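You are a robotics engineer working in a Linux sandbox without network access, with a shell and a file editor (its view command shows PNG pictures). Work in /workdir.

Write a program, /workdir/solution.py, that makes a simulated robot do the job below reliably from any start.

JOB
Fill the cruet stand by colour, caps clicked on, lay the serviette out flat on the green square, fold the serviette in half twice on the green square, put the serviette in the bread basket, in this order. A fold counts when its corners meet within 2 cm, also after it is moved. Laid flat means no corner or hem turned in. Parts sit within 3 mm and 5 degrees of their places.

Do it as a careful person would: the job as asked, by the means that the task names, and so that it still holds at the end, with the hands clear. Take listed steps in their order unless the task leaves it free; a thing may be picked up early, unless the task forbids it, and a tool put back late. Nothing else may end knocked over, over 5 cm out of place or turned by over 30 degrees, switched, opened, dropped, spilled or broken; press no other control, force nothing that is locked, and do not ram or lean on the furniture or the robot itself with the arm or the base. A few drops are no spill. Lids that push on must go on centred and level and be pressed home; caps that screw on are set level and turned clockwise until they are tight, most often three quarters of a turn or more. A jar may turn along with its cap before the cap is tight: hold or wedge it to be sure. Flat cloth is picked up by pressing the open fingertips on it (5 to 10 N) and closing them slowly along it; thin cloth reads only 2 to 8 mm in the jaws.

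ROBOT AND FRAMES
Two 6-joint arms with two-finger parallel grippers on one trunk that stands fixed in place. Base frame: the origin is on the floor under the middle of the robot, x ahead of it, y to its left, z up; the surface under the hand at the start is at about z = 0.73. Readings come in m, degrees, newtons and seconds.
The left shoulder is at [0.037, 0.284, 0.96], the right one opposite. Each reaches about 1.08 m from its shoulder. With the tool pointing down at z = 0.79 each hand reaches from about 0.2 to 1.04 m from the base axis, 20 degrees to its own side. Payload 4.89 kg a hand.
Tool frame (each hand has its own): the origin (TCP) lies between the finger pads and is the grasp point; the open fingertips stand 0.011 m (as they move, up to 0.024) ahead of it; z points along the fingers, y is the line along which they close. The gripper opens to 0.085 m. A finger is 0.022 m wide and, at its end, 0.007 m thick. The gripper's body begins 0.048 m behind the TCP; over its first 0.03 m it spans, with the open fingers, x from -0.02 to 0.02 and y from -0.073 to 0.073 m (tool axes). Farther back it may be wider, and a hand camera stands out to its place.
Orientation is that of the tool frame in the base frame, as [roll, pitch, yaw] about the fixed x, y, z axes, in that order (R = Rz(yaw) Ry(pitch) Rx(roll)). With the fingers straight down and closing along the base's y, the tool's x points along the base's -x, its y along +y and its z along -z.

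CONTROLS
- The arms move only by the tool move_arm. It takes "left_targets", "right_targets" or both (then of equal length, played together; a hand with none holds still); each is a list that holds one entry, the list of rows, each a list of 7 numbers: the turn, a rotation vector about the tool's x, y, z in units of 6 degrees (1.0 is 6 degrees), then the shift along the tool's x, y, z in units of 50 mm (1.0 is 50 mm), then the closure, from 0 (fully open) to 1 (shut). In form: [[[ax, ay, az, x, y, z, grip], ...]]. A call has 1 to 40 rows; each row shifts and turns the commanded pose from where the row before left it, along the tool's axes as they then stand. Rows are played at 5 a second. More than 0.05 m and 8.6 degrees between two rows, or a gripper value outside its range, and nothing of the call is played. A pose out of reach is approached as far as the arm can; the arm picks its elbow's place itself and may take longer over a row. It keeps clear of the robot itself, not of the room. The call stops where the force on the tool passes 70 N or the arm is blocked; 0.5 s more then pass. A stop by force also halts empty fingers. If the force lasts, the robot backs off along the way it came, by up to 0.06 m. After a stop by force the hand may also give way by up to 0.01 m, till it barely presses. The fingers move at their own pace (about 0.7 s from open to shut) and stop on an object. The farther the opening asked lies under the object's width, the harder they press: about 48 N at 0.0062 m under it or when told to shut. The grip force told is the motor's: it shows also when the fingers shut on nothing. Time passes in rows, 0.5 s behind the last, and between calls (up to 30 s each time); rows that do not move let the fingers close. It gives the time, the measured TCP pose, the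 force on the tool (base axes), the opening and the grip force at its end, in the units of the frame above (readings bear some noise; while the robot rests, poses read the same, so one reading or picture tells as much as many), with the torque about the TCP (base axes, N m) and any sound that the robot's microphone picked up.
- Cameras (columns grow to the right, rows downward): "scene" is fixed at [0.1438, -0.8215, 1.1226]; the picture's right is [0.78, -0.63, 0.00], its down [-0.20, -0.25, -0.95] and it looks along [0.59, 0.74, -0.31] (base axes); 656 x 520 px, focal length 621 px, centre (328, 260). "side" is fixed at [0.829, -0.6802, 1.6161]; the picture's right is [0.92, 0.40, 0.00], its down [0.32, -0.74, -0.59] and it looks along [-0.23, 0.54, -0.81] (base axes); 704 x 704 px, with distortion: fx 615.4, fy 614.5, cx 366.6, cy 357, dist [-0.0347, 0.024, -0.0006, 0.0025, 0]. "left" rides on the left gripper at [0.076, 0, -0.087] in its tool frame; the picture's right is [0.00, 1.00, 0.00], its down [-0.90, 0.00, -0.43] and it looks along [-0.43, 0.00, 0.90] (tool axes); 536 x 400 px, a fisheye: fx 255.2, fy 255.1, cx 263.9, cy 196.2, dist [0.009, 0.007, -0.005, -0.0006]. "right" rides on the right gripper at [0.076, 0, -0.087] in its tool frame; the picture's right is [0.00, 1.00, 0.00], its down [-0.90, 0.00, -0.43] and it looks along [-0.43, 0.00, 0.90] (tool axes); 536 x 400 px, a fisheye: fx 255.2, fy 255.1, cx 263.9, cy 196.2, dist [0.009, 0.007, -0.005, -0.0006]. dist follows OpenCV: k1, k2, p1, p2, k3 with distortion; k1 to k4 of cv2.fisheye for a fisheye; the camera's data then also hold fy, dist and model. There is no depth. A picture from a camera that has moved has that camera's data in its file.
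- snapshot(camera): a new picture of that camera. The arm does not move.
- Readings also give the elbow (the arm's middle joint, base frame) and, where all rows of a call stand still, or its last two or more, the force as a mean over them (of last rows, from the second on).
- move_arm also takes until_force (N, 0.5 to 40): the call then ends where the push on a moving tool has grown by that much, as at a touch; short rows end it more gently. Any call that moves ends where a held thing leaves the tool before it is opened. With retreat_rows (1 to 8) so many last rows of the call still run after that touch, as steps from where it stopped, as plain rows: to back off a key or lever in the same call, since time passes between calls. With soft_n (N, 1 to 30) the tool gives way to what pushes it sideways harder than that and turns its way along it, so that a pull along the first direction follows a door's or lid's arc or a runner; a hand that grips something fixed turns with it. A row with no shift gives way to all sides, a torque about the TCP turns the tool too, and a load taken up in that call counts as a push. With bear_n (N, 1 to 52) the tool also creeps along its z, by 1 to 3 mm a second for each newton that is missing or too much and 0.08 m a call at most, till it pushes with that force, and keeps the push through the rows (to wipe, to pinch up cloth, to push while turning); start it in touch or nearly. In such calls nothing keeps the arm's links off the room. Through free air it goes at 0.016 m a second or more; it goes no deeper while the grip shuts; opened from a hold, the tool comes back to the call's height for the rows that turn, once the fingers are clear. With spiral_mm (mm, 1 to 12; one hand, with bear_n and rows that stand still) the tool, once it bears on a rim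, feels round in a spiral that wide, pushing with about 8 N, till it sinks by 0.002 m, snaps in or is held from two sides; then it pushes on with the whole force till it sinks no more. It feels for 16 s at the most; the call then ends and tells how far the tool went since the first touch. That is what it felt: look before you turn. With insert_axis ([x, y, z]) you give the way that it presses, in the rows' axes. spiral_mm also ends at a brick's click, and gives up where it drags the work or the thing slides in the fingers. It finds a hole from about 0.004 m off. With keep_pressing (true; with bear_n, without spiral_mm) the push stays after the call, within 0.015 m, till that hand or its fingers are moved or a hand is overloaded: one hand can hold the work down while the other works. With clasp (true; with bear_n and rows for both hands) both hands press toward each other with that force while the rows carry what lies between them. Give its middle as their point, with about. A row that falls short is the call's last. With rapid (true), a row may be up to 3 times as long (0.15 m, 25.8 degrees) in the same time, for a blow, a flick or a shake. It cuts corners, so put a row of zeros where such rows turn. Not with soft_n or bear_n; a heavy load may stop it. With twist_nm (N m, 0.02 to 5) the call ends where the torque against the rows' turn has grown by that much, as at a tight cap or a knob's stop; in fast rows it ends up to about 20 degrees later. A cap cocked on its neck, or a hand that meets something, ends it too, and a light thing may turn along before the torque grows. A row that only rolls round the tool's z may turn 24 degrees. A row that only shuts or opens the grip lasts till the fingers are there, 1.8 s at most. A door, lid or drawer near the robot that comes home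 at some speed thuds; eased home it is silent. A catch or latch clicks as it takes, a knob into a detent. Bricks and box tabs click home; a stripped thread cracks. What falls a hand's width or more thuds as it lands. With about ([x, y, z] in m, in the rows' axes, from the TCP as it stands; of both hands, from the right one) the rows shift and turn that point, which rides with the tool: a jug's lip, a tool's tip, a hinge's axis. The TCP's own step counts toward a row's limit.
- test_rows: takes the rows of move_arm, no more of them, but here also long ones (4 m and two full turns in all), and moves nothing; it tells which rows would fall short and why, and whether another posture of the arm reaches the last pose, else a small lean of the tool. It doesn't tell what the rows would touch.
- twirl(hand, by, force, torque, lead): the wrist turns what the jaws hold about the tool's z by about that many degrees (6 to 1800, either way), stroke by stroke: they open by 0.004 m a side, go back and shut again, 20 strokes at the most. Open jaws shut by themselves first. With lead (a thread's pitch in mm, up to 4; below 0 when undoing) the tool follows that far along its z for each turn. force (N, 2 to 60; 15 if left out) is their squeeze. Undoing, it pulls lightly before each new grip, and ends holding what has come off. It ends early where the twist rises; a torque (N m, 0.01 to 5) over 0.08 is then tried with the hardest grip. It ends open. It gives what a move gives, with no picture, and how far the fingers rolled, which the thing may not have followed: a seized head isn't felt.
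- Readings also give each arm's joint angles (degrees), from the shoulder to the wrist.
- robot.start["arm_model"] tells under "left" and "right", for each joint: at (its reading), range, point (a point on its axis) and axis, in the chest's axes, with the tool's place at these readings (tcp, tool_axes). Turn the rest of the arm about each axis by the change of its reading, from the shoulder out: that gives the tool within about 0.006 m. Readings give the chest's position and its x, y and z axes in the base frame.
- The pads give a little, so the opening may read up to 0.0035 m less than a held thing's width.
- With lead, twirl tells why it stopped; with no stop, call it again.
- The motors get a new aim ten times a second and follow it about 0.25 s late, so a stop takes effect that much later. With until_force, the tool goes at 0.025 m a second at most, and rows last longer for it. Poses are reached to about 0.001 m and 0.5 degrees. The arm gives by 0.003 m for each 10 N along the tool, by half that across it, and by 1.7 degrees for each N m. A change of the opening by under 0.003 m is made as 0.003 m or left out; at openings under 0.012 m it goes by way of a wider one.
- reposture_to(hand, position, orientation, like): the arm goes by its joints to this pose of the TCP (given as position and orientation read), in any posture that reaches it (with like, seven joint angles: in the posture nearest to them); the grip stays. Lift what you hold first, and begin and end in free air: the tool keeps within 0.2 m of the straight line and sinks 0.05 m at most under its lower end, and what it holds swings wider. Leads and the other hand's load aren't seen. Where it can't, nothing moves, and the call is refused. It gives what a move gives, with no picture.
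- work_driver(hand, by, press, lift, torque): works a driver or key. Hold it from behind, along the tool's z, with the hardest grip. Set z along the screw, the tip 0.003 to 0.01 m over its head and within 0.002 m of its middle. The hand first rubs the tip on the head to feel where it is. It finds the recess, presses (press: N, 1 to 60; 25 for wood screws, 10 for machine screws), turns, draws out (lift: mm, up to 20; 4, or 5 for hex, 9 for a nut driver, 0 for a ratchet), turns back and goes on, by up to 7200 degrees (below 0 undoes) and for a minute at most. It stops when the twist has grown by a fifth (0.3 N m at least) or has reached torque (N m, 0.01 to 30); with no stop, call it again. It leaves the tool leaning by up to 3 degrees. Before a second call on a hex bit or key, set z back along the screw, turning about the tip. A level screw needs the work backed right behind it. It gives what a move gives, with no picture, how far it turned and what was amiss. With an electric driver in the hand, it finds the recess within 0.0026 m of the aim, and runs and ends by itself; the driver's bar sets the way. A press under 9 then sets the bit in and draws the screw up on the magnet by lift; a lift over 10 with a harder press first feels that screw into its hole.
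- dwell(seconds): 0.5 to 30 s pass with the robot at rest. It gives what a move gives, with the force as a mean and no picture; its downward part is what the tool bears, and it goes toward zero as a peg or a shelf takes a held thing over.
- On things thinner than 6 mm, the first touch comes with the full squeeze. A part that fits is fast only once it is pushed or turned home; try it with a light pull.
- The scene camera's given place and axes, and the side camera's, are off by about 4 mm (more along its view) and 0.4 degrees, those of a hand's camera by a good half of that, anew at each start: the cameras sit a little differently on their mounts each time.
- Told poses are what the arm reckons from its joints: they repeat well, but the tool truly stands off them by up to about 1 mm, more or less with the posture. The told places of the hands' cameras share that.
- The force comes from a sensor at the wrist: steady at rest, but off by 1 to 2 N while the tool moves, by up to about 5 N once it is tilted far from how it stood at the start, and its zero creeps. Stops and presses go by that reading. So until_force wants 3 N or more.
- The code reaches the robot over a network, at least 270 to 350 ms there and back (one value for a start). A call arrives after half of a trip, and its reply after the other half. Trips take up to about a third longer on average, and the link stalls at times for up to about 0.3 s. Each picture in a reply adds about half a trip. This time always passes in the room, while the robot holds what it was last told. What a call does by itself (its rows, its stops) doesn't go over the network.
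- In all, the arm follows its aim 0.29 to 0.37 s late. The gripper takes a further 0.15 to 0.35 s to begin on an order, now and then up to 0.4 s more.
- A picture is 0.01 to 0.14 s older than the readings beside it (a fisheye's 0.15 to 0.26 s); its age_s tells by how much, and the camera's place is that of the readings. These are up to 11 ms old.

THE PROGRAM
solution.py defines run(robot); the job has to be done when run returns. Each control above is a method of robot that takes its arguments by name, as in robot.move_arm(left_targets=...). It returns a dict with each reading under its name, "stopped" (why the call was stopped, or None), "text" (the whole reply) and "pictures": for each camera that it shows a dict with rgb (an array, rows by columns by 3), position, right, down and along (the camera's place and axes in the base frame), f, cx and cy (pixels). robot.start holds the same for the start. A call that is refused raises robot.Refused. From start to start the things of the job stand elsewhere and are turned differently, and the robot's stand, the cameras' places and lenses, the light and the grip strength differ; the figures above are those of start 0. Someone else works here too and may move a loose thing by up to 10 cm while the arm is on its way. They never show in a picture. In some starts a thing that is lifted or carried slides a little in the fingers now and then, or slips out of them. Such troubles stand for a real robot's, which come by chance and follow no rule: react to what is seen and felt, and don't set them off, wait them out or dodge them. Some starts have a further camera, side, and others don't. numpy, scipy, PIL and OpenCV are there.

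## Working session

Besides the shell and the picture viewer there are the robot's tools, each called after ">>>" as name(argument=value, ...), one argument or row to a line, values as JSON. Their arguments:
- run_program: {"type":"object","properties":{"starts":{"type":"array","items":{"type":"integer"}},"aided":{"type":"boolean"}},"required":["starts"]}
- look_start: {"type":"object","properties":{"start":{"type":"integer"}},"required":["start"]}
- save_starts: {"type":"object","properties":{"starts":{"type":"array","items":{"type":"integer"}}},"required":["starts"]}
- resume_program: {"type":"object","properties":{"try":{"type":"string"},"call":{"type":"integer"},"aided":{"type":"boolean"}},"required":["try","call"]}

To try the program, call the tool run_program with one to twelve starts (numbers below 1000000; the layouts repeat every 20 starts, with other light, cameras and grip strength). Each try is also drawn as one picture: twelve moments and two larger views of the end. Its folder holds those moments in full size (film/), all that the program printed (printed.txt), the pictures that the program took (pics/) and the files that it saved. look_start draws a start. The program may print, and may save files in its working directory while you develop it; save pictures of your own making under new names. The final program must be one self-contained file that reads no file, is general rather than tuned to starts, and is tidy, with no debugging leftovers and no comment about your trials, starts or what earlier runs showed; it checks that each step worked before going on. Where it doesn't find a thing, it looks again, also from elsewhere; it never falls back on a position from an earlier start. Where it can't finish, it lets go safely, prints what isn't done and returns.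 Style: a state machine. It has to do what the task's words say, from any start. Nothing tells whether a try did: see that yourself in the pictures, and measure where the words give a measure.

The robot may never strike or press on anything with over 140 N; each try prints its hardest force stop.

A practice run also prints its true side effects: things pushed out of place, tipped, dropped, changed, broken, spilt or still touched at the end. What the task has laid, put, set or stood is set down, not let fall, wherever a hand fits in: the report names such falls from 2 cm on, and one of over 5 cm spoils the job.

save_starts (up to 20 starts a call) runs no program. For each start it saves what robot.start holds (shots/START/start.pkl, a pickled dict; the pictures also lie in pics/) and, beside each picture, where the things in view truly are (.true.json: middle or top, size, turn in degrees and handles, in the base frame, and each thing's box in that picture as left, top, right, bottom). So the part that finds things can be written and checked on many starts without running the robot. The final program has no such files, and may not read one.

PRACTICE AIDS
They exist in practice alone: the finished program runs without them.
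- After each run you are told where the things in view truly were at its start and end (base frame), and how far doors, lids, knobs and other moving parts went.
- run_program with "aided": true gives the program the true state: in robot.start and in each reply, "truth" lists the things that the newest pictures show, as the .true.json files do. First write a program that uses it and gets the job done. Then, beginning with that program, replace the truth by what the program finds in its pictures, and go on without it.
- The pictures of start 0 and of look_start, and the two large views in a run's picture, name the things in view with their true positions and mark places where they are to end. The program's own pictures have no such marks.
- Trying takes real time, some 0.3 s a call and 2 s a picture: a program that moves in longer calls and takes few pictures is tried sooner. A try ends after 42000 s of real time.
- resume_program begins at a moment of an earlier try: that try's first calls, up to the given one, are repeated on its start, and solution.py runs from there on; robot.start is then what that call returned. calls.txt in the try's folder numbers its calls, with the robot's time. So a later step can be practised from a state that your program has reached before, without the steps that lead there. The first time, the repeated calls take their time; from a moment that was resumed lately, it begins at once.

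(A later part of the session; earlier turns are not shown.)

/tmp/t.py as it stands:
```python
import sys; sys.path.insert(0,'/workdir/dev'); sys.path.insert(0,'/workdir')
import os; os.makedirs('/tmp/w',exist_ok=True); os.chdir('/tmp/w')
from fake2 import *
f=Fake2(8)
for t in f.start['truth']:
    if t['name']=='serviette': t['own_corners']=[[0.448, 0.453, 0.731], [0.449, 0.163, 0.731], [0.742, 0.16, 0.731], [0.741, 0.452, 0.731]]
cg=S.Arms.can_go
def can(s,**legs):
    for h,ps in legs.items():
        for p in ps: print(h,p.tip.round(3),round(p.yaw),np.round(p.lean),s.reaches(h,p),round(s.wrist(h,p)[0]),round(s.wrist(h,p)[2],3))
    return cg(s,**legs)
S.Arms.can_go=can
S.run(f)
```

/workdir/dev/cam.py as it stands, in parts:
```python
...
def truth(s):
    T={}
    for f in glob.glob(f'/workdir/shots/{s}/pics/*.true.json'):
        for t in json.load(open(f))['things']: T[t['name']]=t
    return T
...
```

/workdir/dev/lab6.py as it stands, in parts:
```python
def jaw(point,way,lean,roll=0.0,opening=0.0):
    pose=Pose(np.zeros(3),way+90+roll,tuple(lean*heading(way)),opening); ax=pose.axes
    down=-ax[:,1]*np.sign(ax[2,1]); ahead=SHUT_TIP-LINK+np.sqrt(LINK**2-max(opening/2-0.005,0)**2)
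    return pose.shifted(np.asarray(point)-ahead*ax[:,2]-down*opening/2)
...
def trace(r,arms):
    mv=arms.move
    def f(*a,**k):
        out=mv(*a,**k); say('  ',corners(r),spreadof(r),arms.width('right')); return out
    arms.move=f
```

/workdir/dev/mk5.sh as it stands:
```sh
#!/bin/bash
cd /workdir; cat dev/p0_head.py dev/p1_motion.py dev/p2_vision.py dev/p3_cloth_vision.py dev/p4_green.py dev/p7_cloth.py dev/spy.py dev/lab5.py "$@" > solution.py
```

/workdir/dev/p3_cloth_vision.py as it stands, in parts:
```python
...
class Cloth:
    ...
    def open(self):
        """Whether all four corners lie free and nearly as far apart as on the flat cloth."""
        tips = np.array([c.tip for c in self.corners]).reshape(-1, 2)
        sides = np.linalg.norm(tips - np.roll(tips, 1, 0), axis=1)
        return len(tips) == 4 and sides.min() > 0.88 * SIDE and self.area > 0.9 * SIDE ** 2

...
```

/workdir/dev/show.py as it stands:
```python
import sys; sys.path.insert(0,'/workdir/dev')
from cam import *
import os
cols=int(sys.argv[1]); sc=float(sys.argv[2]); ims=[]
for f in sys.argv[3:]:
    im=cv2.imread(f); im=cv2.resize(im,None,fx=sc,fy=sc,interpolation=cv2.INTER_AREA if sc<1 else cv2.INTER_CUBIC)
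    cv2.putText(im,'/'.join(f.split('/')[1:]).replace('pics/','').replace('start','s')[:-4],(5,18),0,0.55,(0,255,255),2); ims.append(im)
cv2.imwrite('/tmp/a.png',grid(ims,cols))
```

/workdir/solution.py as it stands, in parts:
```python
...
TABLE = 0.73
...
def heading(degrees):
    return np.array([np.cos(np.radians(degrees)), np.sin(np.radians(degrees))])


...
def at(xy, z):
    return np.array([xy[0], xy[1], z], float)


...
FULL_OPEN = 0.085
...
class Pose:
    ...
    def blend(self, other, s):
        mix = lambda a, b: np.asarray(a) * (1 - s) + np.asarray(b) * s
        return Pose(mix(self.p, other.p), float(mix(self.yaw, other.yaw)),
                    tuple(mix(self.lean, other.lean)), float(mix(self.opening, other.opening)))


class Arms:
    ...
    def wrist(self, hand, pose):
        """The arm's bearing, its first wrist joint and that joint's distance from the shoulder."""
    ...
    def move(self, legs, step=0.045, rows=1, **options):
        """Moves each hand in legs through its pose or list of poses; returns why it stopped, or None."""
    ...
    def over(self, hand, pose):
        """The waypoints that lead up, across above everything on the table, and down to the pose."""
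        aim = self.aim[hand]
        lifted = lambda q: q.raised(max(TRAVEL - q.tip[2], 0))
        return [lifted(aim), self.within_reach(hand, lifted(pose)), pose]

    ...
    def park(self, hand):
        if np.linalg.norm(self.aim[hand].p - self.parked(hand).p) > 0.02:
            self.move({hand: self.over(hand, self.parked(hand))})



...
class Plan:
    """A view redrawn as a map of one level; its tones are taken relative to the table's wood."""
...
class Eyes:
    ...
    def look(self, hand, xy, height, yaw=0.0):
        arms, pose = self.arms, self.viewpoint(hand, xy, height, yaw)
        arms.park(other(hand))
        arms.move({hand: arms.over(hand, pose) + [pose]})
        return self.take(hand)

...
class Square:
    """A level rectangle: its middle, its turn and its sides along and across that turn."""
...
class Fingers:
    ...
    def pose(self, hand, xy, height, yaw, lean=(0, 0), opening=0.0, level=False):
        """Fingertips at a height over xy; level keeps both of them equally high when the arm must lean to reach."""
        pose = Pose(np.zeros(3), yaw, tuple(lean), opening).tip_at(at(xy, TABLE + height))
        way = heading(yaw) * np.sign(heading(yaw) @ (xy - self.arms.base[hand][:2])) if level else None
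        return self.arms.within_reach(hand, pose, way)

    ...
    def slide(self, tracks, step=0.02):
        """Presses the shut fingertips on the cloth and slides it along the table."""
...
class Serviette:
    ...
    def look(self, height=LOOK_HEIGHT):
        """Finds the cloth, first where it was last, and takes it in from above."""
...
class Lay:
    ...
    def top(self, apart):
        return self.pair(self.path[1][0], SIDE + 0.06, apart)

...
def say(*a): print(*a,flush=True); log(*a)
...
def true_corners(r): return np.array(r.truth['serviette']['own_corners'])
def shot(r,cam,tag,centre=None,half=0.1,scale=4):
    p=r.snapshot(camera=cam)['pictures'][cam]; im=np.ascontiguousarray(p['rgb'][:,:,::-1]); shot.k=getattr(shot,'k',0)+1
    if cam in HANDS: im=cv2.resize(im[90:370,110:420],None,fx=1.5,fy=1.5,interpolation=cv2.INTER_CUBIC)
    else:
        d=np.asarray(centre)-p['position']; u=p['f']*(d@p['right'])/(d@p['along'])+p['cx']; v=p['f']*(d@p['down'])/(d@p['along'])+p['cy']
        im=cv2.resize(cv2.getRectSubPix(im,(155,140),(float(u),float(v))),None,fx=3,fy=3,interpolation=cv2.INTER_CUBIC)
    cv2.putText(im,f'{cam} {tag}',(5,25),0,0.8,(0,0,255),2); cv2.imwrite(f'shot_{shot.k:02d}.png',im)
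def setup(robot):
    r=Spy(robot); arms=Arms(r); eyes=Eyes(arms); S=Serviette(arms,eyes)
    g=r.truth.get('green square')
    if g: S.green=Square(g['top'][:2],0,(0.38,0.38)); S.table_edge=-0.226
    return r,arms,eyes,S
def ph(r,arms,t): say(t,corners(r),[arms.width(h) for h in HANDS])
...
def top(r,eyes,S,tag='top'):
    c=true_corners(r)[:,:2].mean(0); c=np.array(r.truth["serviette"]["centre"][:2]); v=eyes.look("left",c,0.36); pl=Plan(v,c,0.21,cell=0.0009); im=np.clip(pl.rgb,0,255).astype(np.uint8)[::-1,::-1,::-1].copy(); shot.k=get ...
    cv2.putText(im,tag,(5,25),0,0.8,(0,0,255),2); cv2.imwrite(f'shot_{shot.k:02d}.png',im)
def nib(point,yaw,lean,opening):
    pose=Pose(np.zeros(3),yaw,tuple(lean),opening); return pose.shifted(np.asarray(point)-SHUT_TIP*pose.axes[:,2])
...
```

>>> resume_program(
  try="025_start28",
  call=70,
  aided=true,
)

```text
start 28: the program ran to its end; ended at 248 s after 30 calls; force stops 0; side effects: none; picture: runs/026_start28/film.png
truly, at the start (base frame, m): cruet stand middle [0.601, -0.344, 0.742], turned -89.0 degrees; oil cruet middle [0.52, -0.473, 0.78], turned -5.0 degrees; vinegar cruet middle [0.448, -0.131, 0.78], turned -106.0 degrees; salt cruet middle [0.507, -0.303, 0.757], turned -130.0 degrees; pepper cruet middle [0.511, -0.383, 0.757], turned -70.0 degrees; oil cap middle [0.446, -0.274, 0.739], turned -153.0 degrees; vinegar cap middle [0.456, -0.394, 0.739], turned 27.0 degrees; salt cap middle [0.45, -0.468, 0.739], turned 65.0 degrees; pepper cap middle [0.462, -0.213, 0.739], turned 8.0 degrees; serviette middle [0.583, -0.019, 0.747], its own corners [[0.57, 0.045, 0.731], [0.509, -0.019, 0.731], [0.59, -0.156, 0.731], [0.668, 0.002, 0.731]], 30% lying open; green square top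 [0.6, 0.3, 0.73], turned -90.0 degrees; basket top [0.753, -0.37, 0.734], turned -90.0 degrees; bread basket middle [0.753, -0.37, 0.75], turned -90.0 degrees; teal t-shirt middle [0.982, 0.022, 0.752], its own corners (two of the hem, then the upper outer ends) [[1.024, 0.002, 0.731], [0.989, 0.036, 0.752], [1.066, -0.045, 0.733], [1.014, 0.096, 0.731]], the middle of its top edge [0.882, -0.056, 0.734], 24% lying open
truly, at the end (base frame, m): cruet stand middle [0.601, -0.344, 0.742], turned -89.0 degrees; oil cruet middle [0.52, -0.473, 0.78], turned -5.0 degrees; vinegar cruet middle [0.448, -0.131, 0.78], turned -106.0 degrees; salt cruet middle [0.507, -0.303, 0.757], turned -130.0 degrees; pepper cruet middle [0.511, -0.383, 0.757], turned -70.0 degrees; oil cap middle [0.446, -0.274, 0.739], turned -153.0 degrees; vinegar cap middle [0.456, -0.394, 0.739], turned 27.0 degrees; salt cap middle [0.45, -0.468, 0.739], turned 65.0 degrees; pepper cap middle [0.462, -0.213, 0.739], turned 8.0 degrees; serviette middle [0.751, -0.359, 0.738], its own corners [[0.677, -0.298, 0.735], [0.697, -0.278, 0.735], [0.666, -0.314, 0.735], [0.687, -0.277, 0.735]], 26% lying open; green square top [0.6, 0.3, 0.73], turned -90.0 degrees; basket top [0.753, -0.37, 0.734], turned -90.0 degrees; bread basket middle [0.753, -0.37, 0.75], turned -90.0 degrees; folded t-shirt middle [1.01, -0.375, 0.761], turned 91.0 degrees; folded t-shirt middle [1.0, -0.379, 0.74], turned 89.0 degrees
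start [[645,246,3],[352,238,-2],[355,232,-6],[642,241,1]] top 0.739 [0.0853, 0.0407]
every row is in reach
under [[645,246,3],[352,240,10],[354,235,13],[642,241,1]] top 0.745 [0.0605, 0.0601]
half [[645,246,3],[354,241,17],[355,237,18],[642,241,1]] top 0.748 [0.0145, 0.0141]
shut [[643,246,2],[353,241,17],[355,238,19],[641,241,1]] top 0.749 [0.0021, 0.0021]
up [[643,246,3],[367,239,42],[369,238,43],[641,241,1]] top 0.773 [0.0021, 0.0021]
down [[657,246,1],[642,248,25],[645,248,27],[653,242,1]] top 0.757 [0.0021, 0.0021]
open [[657,246,2],[649,251,25],[654,250,29],[653,242,1]] top 0.759 [0.0141, 0.0141]
left [[657,246,2],[652,245,14],[656,243,15],[653,242,1]] top 0.749 [0.0141, 0.0141]
spread 14.4
   [[657,246,2],[652,245,14],[656,243,15],[653,242,1]] top 0.749 14.4 0.0403
   [[657,246,2],[652,245,14],[656,243,15],[653,242,1]] top 0.749 14.4 0.0464
   [[657,246,2],[652,245,14],[657,243,15],[653,242,1]] top 0.749 14.6 0.0464
   [[657,246,2],[652,246,14],[657,243,15],[653,242,1]] top 0.749 14.6 0.0468
   [[651,238,1],[647,238,12],[652,235,13],[646,235,1]] top 0.756 13.4 0.0027
   [[722,-110,66],[724,-129,49],[702,-122,75],[743,-104,53]] top 0.938 49.9 0.0027
   [[677,-300,5],[697,-278,5],[666,-314,5],[692,-286,25]] top 0.77 47.5 0.0027
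   [[677,-298,5],[697,-278,5],[666,-314,5],[687,-277,5]] top 0.771 47.5 0.0199
   [[677,-298,5],[697,-278,5],[666,-314,5],[687,-277,5]] top 0.765 47.5 0.0199
   [[677,-298,5],[697,-278,5],[666,-314,5],[687,-277,5]] top 0.765 47.5 0.0853
```

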